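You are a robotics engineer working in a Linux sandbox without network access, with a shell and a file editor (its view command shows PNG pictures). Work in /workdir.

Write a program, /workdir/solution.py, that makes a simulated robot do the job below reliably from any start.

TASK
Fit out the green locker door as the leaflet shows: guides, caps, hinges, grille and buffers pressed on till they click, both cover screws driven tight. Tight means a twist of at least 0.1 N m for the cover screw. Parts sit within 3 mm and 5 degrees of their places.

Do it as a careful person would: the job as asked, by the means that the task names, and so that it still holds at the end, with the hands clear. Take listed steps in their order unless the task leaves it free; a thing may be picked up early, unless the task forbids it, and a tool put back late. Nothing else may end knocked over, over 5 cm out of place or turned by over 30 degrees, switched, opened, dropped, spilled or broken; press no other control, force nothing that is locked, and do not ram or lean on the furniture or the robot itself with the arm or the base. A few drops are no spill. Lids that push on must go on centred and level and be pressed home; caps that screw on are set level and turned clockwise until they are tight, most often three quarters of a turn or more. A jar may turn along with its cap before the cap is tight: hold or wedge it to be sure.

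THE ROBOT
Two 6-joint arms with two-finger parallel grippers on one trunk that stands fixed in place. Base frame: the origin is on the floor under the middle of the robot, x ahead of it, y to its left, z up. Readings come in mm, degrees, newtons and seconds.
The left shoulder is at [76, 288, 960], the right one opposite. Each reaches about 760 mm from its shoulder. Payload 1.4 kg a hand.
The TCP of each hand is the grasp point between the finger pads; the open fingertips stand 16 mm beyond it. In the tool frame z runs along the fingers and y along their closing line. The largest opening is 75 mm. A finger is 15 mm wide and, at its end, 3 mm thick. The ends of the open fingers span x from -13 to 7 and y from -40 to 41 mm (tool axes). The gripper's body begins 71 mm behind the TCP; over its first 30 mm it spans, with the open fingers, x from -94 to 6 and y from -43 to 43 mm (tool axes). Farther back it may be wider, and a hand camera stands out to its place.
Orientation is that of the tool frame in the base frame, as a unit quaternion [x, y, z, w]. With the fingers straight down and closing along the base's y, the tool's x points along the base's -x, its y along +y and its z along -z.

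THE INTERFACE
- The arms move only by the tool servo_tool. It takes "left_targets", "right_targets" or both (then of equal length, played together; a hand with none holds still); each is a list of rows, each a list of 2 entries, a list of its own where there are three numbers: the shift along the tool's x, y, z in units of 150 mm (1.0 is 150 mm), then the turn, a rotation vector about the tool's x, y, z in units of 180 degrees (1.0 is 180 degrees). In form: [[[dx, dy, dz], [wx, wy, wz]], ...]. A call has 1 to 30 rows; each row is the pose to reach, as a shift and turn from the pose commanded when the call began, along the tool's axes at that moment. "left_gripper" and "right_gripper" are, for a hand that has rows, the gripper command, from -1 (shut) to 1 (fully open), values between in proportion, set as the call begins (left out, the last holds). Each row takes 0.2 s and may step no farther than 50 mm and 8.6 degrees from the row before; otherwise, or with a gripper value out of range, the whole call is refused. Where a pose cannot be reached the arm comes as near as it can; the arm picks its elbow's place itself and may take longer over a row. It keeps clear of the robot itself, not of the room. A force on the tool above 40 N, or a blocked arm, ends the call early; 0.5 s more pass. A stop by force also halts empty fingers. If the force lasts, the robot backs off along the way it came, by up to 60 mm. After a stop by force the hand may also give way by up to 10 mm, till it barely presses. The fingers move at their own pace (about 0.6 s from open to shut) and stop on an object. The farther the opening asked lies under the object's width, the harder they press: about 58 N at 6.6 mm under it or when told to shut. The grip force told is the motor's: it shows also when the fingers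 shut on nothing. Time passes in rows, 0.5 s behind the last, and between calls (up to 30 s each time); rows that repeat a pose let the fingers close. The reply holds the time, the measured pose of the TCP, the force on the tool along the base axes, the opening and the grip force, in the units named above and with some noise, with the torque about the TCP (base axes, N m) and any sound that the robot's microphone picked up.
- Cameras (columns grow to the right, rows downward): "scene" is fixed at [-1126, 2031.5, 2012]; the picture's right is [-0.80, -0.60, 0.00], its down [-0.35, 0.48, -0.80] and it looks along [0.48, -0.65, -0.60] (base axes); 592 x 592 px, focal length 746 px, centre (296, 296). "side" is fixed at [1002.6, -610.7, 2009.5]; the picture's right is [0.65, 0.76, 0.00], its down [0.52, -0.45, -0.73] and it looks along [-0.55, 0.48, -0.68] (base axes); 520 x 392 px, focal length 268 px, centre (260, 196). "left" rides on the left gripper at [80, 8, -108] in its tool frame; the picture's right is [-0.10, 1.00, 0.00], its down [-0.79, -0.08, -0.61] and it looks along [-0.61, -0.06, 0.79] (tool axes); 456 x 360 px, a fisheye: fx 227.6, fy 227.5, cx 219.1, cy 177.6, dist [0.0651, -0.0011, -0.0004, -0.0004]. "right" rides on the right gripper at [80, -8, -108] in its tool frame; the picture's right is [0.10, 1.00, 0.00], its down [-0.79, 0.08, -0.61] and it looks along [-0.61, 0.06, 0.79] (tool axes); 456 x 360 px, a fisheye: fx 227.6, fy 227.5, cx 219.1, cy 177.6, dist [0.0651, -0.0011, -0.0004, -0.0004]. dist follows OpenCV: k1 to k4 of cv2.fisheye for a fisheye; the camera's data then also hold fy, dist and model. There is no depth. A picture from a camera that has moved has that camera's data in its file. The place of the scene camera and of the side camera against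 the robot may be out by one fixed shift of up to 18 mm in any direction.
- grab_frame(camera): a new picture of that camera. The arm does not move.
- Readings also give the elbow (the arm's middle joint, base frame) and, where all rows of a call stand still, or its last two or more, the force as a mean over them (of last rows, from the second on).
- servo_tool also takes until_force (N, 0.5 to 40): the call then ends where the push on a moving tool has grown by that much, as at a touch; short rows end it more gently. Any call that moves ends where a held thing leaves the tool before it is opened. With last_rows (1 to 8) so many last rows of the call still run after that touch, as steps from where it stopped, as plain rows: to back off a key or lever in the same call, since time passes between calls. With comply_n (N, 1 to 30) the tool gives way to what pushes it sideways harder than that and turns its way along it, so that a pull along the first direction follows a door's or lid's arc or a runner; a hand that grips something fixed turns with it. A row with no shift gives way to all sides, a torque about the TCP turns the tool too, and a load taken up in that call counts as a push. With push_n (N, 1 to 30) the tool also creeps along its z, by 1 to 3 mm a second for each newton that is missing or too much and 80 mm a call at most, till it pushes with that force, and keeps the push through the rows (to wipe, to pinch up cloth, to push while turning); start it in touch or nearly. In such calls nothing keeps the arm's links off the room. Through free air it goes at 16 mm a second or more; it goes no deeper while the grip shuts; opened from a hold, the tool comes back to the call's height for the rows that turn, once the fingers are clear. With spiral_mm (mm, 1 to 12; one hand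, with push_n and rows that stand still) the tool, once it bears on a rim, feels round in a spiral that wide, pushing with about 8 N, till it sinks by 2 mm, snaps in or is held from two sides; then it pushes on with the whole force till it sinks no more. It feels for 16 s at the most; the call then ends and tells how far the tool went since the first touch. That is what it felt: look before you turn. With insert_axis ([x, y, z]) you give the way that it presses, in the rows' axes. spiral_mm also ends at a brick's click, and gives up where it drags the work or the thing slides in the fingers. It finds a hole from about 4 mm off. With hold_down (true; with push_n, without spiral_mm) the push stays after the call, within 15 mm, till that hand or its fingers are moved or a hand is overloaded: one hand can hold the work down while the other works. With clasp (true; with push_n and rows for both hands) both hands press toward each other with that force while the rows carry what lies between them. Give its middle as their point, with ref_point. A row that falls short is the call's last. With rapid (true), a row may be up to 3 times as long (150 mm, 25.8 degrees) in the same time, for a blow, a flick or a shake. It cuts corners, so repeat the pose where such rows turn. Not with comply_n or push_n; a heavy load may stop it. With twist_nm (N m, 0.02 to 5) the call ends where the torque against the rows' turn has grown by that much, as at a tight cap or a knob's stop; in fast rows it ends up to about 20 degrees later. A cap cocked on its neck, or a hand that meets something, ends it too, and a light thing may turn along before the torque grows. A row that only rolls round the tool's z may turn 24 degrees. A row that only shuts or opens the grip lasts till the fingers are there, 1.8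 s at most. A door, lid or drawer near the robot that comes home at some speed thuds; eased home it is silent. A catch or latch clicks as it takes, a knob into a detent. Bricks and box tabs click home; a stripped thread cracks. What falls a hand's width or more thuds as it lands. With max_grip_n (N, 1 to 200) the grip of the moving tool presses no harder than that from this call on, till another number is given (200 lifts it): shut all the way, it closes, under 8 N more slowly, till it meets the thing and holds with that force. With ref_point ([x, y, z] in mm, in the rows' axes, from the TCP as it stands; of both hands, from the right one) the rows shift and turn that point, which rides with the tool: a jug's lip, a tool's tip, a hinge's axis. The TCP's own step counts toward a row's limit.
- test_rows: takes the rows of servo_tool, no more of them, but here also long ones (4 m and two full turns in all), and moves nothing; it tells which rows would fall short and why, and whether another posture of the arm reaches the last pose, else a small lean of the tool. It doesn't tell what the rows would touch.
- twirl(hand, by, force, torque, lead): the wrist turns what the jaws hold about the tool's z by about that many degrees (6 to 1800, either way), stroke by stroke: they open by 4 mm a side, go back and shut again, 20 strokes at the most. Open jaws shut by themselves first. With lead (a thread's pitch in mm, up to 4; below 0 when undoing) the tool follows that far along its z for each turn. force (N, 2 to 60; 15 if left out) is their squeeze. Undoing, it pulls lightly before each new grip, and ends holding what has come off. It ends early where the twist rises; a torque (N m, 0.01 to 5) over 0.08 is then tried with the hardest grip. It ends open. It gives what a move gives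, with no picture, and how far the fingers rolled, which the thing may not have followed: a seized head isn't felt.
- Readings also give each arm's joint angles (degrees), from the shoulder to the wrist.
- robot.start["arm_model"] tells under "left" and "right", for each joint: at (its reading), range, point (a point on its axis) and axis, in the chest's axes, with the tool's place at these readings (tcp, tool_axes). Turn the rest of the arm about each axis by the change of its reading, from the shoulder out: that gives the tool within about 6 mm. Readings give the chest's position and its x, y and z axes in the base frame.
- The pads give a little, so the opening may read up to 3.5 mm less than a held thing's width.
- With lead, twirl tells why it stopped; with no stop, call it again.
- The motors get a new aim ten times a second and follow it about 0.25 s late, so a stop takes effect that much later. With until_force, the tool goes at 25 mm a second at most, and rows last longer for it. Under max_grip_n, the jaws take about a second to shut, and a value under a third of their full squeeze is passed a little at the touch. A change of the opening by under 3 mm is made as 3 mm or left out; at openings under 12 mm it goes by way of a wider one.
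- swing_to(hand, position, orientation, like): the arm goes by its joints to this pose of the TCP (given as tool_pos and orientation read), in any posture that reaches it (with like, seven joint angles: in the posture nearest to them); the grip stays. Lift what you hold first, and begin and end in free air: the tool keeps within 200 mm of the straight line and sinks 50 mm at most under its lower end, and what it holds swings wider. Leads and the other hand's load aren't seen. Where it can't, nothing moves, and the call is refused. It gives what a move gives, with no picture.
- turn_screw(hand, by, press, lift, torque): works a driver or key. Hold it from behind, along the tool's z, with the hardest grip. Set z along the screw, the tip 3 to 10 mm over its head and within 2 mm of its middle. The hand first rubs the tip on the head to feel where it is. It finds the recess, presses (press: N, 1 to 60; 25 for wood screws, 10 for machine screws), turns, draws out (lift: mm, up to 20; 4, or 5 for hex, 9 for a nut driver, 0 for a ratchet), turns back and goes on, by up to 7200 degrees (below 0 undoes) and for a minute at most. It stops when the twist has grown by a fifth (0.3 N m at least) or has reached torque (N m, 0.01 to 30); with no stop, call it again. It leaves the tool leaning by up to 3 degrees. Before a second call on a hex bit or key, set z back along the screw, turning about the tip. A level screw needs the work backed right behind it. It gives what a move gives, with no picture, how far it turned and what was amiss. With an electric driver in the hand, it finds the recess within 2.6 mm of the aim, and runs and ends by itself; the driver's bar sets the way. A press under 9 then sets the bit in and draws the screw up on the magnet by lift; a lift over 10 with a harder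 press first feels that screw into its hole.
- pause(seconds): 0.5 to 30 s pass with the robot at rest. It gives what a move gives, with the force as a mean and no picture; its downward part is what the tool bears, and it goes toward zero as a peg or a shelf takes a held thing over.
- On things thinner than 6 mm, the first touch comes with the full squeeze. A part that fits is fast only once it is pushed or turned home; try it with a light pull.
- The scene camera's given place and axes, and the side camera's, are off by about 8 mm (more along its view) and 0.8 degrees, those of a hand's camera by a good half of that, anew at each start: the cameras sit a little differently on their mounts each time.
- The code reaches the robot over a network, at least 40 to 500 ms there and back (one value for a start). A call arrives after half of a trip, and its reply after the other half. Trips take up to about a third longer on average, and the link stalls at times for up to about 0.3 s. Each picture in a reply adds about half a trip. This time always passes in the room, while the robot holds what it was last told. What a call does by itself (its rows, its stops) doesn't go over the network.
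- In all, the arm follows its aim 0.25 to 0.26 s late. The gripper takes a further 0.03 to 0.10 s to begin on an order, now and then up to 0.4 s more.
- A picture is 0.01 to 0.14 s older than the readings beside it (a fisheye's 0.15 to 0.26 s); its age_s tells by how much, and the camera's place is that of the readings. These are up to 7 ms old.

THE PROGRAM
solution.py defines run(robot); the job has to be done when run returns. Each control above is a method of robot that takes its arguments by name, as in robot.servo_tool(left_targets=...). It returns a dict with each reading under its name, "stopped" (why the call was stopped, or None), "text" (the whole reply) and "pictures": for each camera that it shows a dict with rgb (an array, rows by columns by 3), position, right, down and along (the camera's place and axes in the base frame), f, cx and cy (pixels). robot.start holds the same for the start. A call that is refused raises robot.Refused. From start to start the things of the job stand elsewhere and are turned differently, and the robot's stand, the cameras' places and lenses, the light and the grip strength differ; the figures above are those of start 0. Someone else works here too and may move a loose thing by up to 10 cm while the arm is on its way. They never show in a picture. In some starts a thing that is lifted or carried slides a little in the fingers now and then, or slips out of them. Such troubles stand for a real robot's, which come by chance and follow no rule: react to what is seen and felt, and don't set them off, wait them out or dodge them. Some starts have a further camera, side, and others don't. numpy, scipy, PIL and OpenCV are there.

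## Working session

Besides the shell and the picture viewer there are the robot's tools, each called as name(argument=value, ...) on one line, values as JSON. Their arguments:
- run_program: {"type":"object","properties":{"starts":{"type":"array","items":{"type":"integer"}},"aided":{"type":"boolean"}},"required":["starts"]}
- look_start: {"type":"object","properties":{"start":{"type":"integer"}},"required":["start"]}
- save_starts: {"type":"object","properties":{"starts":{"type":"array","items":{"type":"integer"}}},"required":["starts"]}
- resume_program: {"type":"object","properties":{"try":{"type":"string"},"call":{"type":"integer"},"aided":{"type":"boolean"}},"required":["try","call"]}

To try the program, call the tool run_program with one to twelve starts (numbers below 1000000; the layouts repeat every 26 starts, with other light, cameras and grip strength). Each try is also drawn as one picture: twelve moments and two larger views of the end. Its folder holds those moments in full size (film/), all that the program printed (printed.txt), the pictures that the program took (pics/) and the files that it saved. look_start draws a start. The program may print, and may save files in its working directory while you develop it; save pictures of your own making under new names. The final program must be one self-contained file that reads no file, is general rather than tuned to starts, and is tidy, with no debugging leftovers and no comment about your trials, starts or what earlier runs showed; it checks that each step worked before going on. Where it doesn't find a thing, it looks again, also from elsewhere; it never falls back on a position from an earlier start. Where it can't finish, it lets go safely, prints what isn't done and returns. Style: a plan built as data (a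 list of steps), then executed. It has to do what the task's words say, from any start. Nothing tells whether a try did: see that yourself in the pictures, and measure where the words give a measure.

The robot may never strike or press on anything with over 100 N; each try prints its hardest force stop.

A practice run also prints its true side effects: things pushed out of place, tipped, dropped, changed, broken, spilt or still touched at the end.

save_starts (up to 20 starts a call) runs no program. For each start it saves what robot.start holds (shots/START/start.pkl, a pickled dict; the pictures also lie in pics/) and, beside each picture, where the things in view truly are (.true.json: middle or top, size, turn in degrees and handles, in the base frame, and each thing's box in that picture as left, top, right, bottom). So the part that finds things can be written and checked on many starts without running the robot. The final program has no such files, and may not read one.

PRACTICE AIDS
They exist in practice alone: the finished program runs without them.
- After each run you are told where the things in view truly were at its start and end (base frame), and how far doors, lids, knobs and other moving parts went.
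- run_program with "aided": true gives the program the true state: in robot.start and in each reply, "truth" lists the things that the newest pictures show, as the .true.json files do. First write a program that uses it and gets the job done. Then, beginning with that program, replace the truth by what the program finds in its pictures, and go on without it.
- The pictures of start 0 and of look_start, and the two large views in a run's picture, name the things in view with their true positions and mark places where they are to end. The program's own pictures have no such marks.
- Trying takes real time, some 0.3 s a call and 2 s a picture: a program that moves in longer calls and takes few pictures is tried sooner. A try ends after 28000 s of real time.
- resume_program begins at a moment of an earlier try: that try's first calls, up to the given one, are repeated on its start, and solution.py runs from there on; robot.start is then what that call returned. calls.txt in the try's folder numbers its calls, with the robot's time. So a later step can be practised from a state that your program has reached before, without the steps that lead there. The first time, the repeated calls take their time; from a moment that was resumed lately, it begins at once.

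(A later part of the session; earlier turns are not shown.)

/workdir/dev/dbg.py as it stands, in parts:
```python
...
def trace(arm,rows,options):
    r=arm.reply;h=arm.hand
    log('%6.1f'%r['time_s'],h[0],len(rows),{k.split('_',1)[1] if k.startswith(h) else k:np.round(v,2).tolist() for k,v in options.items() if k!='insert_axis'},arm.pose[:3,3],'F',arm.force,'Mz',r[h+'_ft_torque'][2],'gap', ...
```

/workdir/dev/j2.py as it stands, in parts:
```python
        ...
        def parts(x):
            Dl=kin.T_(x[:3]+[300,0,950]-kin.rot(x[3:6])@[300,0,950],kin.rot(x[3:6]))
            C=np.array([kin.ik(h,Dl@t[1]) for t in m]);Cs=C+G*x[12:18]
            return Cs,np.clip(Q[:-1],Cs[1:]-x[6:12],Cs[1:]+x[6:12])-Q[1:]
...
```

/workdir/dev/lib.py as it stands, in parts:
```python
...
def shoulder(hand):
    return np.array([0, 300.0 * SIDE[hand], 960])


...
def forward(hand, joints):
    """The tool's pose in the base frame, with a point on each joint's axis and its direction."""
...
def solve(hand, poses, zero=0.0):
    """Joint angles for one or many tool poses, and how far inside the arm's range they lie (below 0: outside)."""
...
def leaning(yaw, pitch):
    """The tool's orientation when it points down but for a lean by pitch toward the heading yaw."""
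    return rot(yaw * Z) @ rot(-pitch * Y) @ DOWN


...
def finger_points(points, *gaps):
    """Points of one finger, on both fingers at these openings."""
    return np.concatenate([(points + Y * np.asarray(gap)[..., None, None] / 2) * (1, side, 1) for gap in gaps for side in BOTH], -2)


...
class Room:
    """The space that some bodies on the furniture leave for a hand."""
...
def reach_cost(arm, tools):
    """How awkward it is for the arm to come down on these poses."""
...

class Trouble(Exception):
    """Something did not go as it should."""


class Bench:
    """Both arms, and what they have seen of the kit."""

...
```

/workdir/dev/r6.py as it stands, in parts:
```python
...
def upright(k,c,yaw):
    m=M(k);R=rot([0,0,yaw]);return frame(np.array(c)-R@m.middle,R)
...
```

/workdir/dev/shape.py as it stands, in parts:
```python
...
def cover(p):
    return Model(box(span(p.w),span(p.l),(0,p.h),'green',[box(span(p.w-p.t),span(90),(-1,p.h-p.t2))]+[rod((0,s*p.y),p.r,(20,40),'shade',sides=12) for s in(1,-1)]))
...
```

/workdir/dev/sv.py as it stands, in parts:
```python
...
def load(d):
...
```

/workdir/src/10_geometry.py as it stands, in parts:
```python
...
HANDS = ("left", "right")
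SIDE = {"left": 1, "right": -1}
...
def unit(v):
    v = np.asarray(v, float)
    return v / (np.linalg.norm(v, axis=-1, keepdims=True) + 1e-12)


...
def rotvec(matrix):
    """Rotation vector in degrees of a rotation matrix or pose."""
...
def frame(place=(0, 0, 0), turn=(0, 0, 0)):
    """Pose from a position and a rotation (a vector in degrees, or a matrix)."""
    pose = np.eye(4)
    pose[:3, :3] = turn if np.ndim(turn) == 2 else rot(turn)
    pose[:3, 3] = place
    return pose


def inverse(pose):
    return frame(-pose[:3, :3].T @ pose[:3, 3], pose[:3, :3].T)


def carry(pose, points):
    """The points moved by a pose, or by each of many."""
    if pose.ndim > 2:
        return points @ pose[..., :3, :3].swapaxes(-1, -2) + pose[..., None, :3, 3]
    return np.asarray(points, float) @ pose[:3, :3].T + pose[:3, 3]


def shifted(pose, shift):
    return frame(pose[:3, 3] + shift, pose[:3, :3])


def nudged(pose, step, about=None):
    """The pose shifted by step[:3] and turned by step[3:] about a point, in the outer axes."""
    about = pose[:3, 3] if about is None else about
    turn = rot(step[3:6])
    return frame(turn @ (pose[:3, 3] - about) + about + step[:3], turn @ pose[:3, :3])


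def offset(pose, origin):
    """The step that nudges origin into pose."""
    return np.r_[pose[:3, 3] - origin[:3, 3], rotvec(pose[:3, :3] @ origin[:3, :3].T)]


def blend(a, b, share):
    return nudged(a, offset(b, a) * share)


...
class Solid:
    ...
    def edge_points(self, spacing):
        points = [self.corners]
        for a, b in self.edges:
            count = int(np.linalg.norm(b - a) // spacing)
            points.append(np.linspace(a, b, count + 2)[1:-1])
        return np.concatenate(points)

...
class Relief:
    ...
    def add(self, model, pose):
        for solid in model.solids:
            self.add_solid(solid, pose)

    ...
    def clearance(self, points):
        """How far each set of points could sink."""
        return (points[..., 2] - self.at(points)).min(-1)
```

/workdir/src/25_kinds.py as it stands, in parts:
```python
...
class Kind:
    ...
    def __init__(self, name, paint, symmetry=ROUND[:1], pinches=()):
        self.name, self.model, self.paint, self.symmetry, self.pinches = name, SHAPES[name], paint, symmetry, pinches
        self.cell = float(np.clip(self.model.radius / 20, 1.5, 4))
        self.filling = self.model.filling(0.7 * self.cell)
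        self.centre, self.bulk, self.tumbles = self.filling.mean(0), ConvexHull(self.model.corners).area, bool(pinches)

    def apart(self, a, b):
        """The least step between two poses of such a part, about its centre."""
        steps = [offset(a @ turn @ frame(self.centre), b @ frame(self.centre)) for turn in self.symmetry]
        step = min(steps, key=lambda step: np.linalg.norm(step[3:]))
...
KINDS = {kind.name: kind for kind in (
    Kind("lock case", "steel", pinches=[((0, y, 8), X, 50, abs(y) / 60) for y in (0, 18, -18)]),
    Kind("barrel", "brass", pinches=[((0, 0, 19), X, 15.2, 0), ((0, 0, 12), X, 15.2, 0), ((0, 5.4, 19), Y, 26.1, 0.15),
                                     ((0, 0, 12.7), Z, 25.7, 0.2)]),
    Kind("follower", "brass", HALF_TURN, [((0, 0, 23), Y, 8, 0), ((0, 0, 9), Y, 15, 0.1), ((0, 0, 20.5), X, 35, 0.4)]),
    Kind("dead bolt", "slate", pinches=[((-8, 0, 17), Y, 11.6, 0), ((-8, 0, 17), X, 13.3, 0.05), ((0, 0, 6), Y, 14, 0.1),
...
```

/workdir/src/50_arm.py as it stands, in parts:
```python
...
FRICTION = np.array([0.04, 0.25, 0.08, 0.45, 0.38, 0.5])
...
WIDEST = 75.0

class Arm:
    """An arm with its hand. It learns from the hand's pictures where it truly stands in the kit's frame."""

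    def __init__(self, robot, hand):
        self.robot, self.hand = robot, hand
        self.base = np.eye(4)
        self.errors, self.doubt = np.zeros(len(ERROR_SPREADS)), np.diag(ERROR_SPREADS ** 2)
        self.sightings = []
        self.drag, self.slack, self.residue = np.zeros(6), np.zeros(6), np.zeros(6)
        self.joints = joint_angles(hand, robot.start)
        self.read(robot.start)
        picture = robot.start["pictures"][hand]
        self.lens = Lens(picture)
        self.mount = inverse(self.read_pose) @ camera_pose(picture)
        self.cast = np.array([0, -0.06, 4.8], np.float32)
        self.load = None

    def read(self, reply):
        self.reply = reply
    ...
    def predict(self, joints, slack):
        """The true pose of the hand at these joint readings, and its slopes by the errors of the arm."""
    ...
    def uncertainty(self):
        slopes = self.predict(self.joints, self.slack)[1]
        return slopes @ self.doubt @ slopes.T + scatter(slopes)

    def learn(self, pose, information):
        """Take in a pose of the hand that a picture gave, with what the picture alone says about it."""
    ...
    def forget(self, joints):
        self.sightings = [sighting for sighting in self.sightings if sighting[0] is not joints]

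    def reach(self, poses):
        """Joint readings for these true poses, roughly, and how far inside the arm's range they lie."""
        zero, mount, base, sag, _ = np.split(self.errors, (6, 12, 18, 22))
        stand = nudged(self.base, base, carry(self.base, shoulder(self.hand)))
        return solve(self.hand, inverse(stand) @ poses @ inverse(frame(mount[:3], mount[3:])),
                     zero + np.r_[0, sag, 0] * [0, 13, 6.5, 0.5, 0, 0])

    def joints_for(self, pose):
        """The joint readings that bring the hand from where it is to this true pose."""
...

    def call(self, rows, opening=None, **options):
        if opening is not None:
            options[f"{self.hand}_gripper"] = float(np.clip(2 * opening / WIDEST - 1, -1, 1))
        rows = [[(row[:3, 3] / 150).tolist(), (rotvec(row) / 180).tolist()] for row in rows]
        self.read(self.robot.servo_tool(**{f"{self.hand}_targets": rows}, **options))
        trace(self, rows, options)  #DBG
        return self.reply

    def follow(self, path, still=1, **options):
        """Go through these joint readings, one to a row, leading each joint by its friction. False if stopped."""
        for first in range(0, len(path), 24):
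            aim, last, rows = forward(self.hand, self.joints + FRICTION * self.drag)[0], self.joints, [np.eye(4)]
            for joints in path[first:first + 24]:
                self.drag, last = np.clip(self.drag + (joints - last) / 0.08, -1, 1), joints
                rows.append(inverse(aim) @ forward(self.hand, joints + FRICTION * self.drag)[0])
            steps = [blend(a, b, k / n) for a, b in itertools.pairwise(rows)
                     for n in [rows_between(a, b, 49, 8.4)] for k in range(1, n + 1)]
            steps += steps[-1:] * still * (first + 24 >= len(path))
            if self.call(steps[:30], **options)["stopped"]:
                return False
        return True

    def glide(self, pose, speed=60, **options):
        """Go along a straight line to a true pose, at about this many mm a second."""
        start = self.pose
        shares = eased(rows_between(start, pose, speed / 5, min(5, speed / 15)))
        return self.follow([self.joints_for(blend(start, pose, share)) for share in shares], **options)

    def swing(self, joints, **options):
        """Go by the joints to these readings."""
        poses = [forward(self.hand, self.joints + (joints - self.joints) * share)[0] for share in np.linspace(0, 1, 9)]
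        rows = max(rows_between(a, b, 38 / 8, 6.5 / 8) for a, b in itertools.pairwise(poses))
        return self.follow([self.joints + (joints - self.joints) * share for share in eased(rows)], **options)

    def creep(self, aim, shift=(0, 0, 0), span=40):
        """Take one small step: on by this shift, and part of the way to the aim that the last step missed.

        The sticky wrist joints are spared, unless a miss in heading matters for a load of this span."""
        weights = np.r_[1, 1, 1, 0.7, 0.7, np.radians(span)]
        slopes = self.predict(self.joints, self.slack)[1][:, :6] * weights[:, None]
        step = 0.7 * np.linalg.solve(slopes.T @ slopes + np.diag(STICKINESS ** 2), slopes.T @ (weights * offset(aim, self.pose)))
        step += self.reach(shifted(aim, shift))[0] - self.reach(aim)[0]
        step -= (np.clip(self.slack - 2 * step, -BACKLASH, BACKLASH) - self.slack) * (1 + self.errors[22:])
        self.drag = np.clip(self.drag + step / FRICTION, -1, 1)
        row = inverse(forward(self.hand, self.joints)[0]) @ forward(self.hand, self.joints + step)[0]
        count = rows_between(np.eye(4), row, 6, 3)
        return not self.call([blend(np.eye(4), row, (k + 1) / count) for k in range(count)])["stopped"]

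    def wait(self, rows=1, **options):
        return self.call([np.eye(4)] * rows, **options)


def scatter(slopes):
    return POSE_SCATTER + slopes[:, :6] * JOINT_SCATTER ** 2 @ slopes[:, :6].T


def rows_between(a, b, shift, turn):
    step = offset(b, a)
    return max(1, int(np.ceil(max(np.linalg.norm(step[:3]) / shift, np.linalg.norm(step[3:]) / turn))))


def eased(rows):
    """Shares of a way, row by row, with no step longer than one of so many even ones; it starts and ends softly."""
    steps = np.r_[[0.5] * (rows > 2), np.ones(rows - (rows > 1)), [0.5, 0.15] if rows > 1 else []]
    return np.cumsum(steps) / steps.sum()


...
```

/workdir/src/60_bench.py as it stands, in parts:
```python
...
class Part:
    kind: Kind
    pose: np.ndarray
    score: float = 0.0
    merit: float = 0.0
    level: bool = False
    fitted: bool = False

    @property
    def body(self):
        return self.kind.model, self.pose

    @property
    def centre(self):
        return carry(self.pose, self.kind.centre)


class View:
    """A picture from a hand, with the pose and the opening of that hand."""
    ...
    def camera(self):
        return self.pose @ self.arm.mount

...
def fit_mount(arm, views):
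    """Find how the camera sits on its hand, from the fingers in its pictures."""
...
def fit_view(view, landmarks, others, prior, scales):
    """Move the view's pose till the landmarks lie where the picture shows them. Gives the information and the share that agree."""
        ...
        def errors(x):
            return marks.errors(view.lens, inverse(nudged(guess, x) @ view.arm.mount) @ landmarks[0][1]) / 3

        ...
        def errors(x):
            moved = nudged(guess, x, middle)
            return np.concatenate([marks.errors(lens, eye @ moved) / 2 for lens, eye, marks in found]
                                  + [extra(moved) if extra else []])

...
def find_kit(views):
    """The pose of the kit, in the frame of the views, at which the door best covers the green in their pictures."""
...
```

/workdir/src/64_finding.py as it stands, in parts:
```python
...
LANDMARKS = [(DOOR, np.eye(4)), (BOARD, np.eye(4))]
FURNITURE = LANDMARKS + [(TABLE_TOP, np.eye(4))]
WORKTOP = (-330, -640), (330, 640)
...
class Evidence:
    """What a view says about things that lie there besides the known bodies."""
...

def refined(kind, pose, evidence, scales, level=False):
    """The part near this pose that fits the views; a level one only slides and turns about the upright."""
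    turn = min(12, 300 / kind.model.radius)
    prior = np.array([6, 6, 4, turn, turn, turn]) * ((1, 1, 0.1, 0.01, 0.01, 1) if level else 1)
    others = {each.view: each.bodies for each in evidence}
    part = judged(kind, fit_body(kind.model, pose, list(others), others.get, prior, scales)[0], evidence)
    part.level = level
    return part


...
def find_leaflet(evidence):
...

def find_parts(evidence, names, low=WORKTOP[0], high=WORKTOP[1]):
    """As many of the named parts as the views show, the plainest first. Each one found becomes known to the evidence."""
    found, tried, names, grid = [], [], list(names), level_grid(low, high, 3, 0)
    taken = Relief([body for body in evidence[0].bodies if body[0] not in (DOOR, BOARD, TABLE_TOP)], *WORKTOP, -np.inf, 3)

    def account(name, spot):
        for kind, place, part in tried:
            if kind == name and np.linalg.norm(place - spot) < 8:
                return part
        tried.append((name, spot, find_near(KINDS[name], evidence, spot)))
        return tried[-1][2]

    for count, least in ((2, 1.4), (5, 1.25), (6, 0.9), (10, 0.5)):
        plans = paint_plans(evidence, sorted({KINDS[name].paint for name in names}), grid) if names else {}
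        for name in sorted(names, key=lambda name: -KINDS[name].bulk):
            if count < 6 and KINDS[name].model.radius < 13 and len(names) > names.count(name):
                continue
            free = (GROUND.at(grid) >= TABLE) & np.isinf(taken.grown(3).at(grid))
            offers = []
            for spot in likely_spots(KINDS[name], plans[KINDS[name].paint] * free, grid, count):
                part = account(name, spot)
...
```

```bash
cd /workdir; python - <<'EOF'
import re
p='src/50_arm.py';s=open(p).read()
s=s.replace('''class Arm:
    """An arm''','''class Trouble(Exception):
    """Something did not go as it should."""


class Arm:
    """An arm''')
s=s.replace('''        self.load = None

    def read''','''        self.load, self.parked, self.clicked = None, False, False

    def read''')
old=s[s.index('    def call(self'):s.index('    def creep(')]
new='''    def call(self, rows, opening=None, **options):
        """Move through these poses, given from the present one. False if it ended at a stop that was asked for."""
        if opening is not None:
            options[f"{self.hand}_gripper"] = float(np.clip(2 * opening / WIDEST - 1, -1, 1))
        rows = [[(row[:3, 3] / 150).tolist(), (rotvec(row) / 180).tolist()] for row in rows]
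        self.read(self.robot.servo_tool(**{f"{self.hand}_targets": rows}, **options))
        trace(self, rows, options)  #DBG
        self.parked, self.clicked = False, self.clicked or "snap" in self.reply["text"].partition("heard:")[2]
        if self.reply["stopped"] and not options.keys() & {"twist_nm", "spiral_mm", "until_force"}:
            raise Trouble(self.reply["stopped"])
        return not self.reply["stopped"]

    def follow(self, path, still=1, **options):
        """Go through these joint readings, one to a row, leading each joint by its friction."""
        for first in range(0, len(path), 24):
            aim, last, rows = forward(self.hand, self.joints + FRICTION * self.drag)[0], self.joints, [np.eye(4)]
            for joints in path[first:first + 24]:
                self.drag, last = np.clip(self.drag + (joints - last) / 0.08, -1, 1), joints
                rows.append(inverse(aim) @ forward(self.hand, joints + FRICTION * self.drag)[0])
            steps = [blend(a, b, k / n) for a, b in itertools.pairwise(rows)
                     for n in [rows_between(a, b, 49, 8.4)] for k in range(1, n + 1)]
            steps += steps[-1:] * still * (first + 24 >= len(path))
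            if not self.call(steps[:30], **options):
                return False
        return True

    def glide(self, pose, speed=60, **options):
        """Go along a straight line to a true pose, at about this many mm a second."""
        start = self.pose
        shares = eased(rows_between(start, pose, speed / 5, min(5, speed / 15)))
        return self.follow([self.joints_for(blend(start, pose, share)) for share in shares], **options)

    def swing(self, *stops, **options):
        """Go by the joints through these readings."""
        path = []
        for start, end in itertools.pairwise((self.joints, *stops)):
            poses = [forward(self.hand, joints)[0] for joints in np.linspace(start, end, 9)]
            rows = max(rows_between(a, b, 38 / 8, 6.5 / 8) for a, b in itertools.pairwise(poses))
            path += [start + (end - start) * share for share in eased(rows)]
        return self.follow(path, **options)

'''
s=s.replace(old,new)
s=s.replace('''        return not self.call([blend(np.eye(4), row, (k + 1) / count) for k in range(count)])["stopped"]

    def wait(self, rows=1, **options):
        return self.call([np.eye(4)] * rows, **options)
''','''        self.call([blend(np.eye(4), row, (k + 1) / count) for k in range(count)])

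    def ease_to(self, aim, span=40, step=1.5):
        """Come down on a pose from above in small steps, each of which corrects the last."""
        height = self.pose[2, 3] - aim[2, 3]
        heights = np.linspace(height, 0, max(1, int(np.ceil(abs(height) / step))) + 1)
        for above, below in itertools.pairwise(heights):
            self.creep(shifted(aim, above * Z), (below - above) * Z, span)
        log("   eased", offset(self.pose, aim))  #DBG

    def wait(self, rows=1, **options):
        return self.call([np.eye(4)] * rows, **options)

    def push(self, force, rows=8, **options):
        """Press straight down with this force."""
        return self.wait(rows, push_n=force, insert_axis=(-self.pose[2, :3]).tolist(), **options)
''')
open(p,'w').write(s)
EOF
cat > src/70_survey.py <<'EOF'


# ---------------------------------------------------------------- the bench

# Poses of the left hand, mirrored for the right: place, heading, lean, opening.
# The first views are given in the robot's frame, the others in the kit's.
FIRST_VIEWS = [((440, 130, 970), -20, 30, 75), ((430, -20, 950), -60, 28, 45), ((500, 30, 940), -30, 38, 75),
               ((520, 250, 980), -10, 35, 75), ((350, -100, 990), -55, 25, 75)]
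DOOR_VIEWS = [((-130, 0, 110), -85, 15, 30), ((-70, 120, 100), 25, 20, 50),
              ((-120, 130, 90), -40, -10, 10), ((-10, 90, 80), -80, 35, 75), ((60, 70, 90), -15, 35, 75)]
BOARD_VIEWS = [((60, 250, 110), 0, 30, 75), ((50, 420, 110), 5, 30, 75), ((-30, 400, 130), 0, 8, 75),
               ((-30, 250, 130), -5, 8, 75), ((-170, 90, 130), -15, 0, 75), ((-175, 250, 130), -5, 0, 75),
               ((-175, 400, 130), 0, 0, 75)]
IN_SIGHT = np.array([(5, 0, 45), (45, 0, 40), (5, 0, 90), (60, 0, 80), (10, 0, 150), (90, 0, 130), (10, 0, 230)])
DETOURS = [np.array([0, -lift, lift * tuck, 0, 0, 0]) for lift in range(0, 44, 4) for tuck in (0, 0.5)]


@dataclass
class Load:
    """A part in a hand: its pose in the tool's frame, the doubt about that, and the width between the pads."""
    part: Part
    pose: np.ndarray
    doubt: np.ndarray
    width: float
    hold: int | None = None


class Bench:
    """Both arms, what they have seen of the kit, and how they get about over it."""

    def __init__(self, robot):
        self.robot = robot
        self.arms = [Arm(robot, hand) for hand in HANDS]
        self.parts = []

    def bodies(self, *without):
        """The parts that lie or sit somewhere."""
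        without += tuple(arm.load.part for arm in self.arms if arm.load)
        return [part.body for part in self.parts if part not in without]

    def headroom(self, arm, room, tools, *gaps):
        """How far a hand and its load could sink from these poses."""
        points = [finger_points(np.r_[TIP_POINTS, SHANK_POINTS], *gaps), BODY_POINTS]
        if arm.load:
            points.append(carry(arm.load.pose, arm.load.part.kind.skin))
        return room.loose.clearance(carry(tools, np.concatenate(points)))

    def overhead(self, arm, room, pose, *gaps):
        """The pose raised till the hand is well clear, as far as the arm reaches."""
        poses = np.array([shifted(pose, rise * Z) for rise in range(0, 84, 4)])
        wanted = np.ceil((14 - self.headroom(arm, room, pose, *gaps)) / 4)
        return poses[int(np.clip(wanted, 0, max(0, np.cumprod(arm.reach(poses)[1] > 0.3).sum() - 1)))]

    def cross(self, arm, room, joints, opening=None, **options):
        """Rise, and swing to these joint readings on a way that clears the room."""
        gaps = arm.gap, arm.gap if opening is None else opening
        above = self.overhead(arm, room, arm.pose, *gaps)
        if above[2, 3] > arm.pose[2, 3] + 1:
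            arm.glide(above, 70, still=0)
        best = []
        for detour in DETOURS:
            stops = np.clip([arm.joints + detour, joints + detour], JOINT_LOW, JOINT_HIGH)
            way = np.concatenate([np.linspace(arm.joints, stops[0], 4), np.linspace(*stops, 24), np.linspace(stops[1], joints, 4)])
            tools = np.array([arm.predict(each, 0)[0] for each in way])
            spare = self.headroom(arm, room, tools, *gaps)
            needed = np.min([spare[k] - 4 + 0.2 * np.linalg.norm(tools[:, :3, 3] - tools[k, :3, 3], axis=1) for k in (0, -1)], 0)
            best.append((min(0, (spare - np.minimum(needed, 25)).min()), stops if detour.any() else []))
            if best[-1][0] == 0:
                break
        log("   way", len(best), "%.0f" % max(best, key=first)[0])  #DBG
        arm.swing(*max(best, key=first)[1], joints, opening=opening, **options)

    def park(self, arm):
        if not arm.parked:
            self.cross(arm, Room(self.bodies()), solve(arm.hand, frame((200, SIDE[arm.hand] * 450, 980), leaning(0, -5)))[0])
            arm.parked = True

    def travel(self, arm, pose, opening=None):
        """Bring a hand down to a pose and to rest there, with the other one out of its way."""
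        self.park(self.arms[arm is self.arms[0]])
        room, step = Room(self.bodies()), offset(pose, arm.pose)
        if np.linalg.norm(step[:2]) > 8 or np.linalg.norm(step[3:]) > 5:
            above = self.overhead(arm, room, pose, arm.gap, arm.gap if opening is None else opening)
            if above[2, 3] < pose[2, 3] + 1:
                return self.cross(arm, room, arm.joints_for(pose), opening, still=3)
            self.cross(arm, room, arm.joints_for(above), opening)
        arm.glide(pose, opening=opening, still=3)

    def snap(self, arm):
        reply = self.robot.grab_frame(camera=arm.hand)
        return View(arm, reply["pictures"][arm.hand])

    def locate(self, view, scales=(4, 4, 2, 2, 1, 1)):
        """Find where the hand truly is from its newest view, and let the arm learn from it."""
        arm, guess = view.arm, view.pose
        held = [(arm.load.part.kind.model, guess @ arm.load.pose)] if arm.load else []
        information, agreement = fit_view(view, LANDMARKS, self.bodies() + held, arm.uncertainty() * 1.5, scales)
        arm.learn(view.pose, information)
        log("   look", offset(view.pose, guess), "ok %.2f" % agreement)  #DBG
        return view

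    def look(self, arm):
        return self.locate(self.snap(arm))

    def evidence(self, view, *without):
        return Evidence(view, FURNITURE + self.bodies(*without))

    def viewpoint(self, arm, place, heading, lean):
        """The nearest pose to this one, mirrored for a right hand, that the arm reaches with ease."""
        pose = frame(np.multiply(place, (1, SIDE[arm.hand], 1)), leaning(SIDE[arm.hand] * heading, lean))
        outward = unit((pose[:3, 3] - carry(arm.base, shoulder(arm.hand) + 60 * X)) * (1, 1, 0))
        poses = [nudged(pose, np.r_[-outward * 3 * k, np.cross(outward, Z) * k]) for k in range(-6, 50)]
        margins = arm.reach(np.array(poses))[1]
        return poses[np.argmin(np.abs(np.arange(-6, 50)) + 100 * np.maximum(5 - margins, 0))]

    def find_door(self, arm):
        """Find the kit from above, and from there a first guess at the arm's errors."""
        side, views, kit = SIDE[arm.hand], [], None
        for place, heading, lean, opening in FIRST_VIEWS:
            if kit is None:
                arm.swing(solve(arm.hand, frame(np.multiply(place, (1, side, 1)), leaning(side * heading, lean)))[0],
                          opening=opening, still=3)
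                views.append(self.snap(arm))
                if len(views) >= 3:
                    fit_mount(arm, views)
                    kit = find_kit(views)
        if kit is None:
            raise Trouble("the door is not in sight")
        arm.base = inverse(kit)
        for view in views * 2:
            arm.forget(view.joints)
            arm.joints, arm.slack, arm.residue = view.joints, view.slack, np.zeros(6)
            view.pose = arm.pose
            self.locate(view, (8, 8, 8, 8, 4, 4, 4, 2, 2, 1, 1))
        return views

    def survey(self):
        """Let each arm learn its errors over the door and look over its side of the board, then find the parts."""
        views = []
        for arm, other in (self.arms, self.arms[::-1]):
            self.park(other)
            mine = self.find_door(arm)
            for *pose, opening in DOOR_VIEWS + BOARD_VIEWS:
                arm.swing(arm.joints_for(self.viewpoint(arm, *pose)), opening=opening, still=3)
                mine.append(self.snap(arm))
                if len(mine) == 6:
                    fit_mount(arm, mine)
                self.locate(mine[-1], (8, 8, 4, 4, 4, 2, 2, 1, 1))
            views += mine
        evidence = [self.evidence(view) for view in views]
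        self.parts.append(find_leaflet(evidence))
        for each in evidence:
            each.add(self.parts[0].body)
        self.parts += find_parts(evidence, ["screwdriver"] + [step.name for step in PLAN if step.action == "fit"])

    def look_at(self, spot, earlier, nearest=0):
        """A view of a spot, as close and steep as can be, and from another side than the earlier views."""
        room, offers = Room(self.bodies()), []
        turns = np.array([frame(turn=leaning(heading, lean)) for heading in range(-150, 151, 15) for lean in range(-24, 50, 8)])
        tools = np.concatenate([frame(spot) @ turns @ frame(-point) for point in IN_SIGHT if point[2] >= nearest])
        for arm in self.arms:
            eyes = (tools @ arm.mount)[:, :3, 3] - spot
            worth = np.sqrt(np.maximum(unit(eyes)[:, 2], 0)) / np.linalg.norm(eyes, axis=1) * (1.0 if arm.parked else 1.2)
            for view in earlier:
                worth *= np.minimum(1, 0.3 + np.linalg.norm(eyes + spot - view.camera[:3, 3], axis=1) / 160)
            worth *= (reach_cost(arm, tools) < 0.5) & (self.headroom(arm, room, tools, WIDEST) > 12)
            offers.append((worth.max(), arm, tools[worth.argmax()]))
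        worth, arm, tool = max(offers, key=first)
        if worth <= 0:
            return []
        self.travel(arm, tool, WIDEST)
        return [self.look(arm)]

    def sweeps(self, spot):
        """Ever wider looks for a thing that was last at this spot, if anywhere: new views, and the area that they cover."""
        if spot is not None:
            spot, views = np.r_[np.clip(spot[:2], *WORKTOP), FLOOR], []
            for _ in range(3):
                views += self.look_at(spot, views)
            yield views, spot[:2] - 130, spot[:2] + 130
            yield [view for side in (X, Y, -X, -Y) for view in self.look_at(spot + 85 * side, [], 80)], spot[:2] - 190, spot[:2] + 190
        for shift, turn in (((20, -60, 10), 25), ((-10, 50, 0), -25)):
            views = []
            for arm in self.arms:
                for place, heading, lean, _ in DOOR_VIEWS[-2:] + BOARD_VIEWS:
                    self.travel(arm, self.viewpoint(arm, np.add(place, shift), heading + turn, lean), WIDEST)
                    views.append(self.look(arm))
            yield views, *WORKTOP

    def search(self, name, lost=None):
        """Find a loose part anew, first around the place where it was lost."""
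        if lost:
            self.parts.remove(lost)
        evidence = []
        for views, low, high in self.sweeps(lost and lost.centre):
            evidence = evidence[-12:] + [self.evidence(view) for view in views]
            found = evidence and find_parts(evidence, [name], low, high, KINDS[name].plain)
            if found:
                self.parts += found
                return found[0]
        raise Trouble(f"a {name} is nowhere to be seen")
EOF
python - <<'EOF'
p='/workdir/src/25_kinds.py';s=open(p).read()
s=s.replace('''bool(pinches)

    def apart''','''bool(pinches)
        self.skin = np.concatenate([solid.edge_points(8) for solid in self.model.solids])
        self.plain = 0.9 if self.model.radius > 13 else 0.6

    def apart''')
open(p,'w').write(s)
p='/workdir/src/64_finding.py';s=open(p).read()
s=s.replace("def find_parts(evidence, names, low=WORKTOP[0], high=WORKTOP[1]):","def find_parts(evidence, names, low=WORKTOP[0], high=WORKTOP[1], plain=0.5):")
s=s.replace("((2, 1.4), (5, 1.25), (6, 0.9), (10, 0.5))","((2, 1.4), (5, 1.25), (6, 0.9), (10, plain))")
s=s.replace('''def refined(kind, pose, evidence, scales, level=False):
    """The part near this pose that fits the views; a level one only slides and turns about the upright."""
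    turn = min(12, 300 / kind.model.radius)
    prior = np.array([6, 6, 4, turn, turn, turn]) * ((1, 1, 0.1, 0.01, 0.01, 1) if level else 1)
''','''def refined(kind, pose, evidence, scales, level=False, freedom=1.0):
    """The part near this pose that fits the views; a level one only slides and turns about the upright."""
    turn = min(12, 300 / kind.model.radius)
    prior = np.array([6, 6, 4, turn, turn, turn]) * freedom * ((1, 1, 0.1 / freedom, 0.01, 0.01, 1) if level else 1)
''')
open(p,'w').write(s)
p='/workdir/src/60_bench.py';s=open(p).read()
s=s.replace('''    fitted: bool = False
''','''    sure: bool = True
    fitted: bool = False
''')
open(p,'w').write(s)
EOF
grep -n "def lever" -A4 src/10_geometry.py
```

```text
83:def lever(arm, axes=np.eye(3)):
84-    """How a step along and about these axes nudges a pose that lies at the end of this arm."""
85-    return np.block([[axes, np.radians(np.cross(axes.T, arm)).T], [np.zeros((3, 3)), axes]])
86-
87-
```

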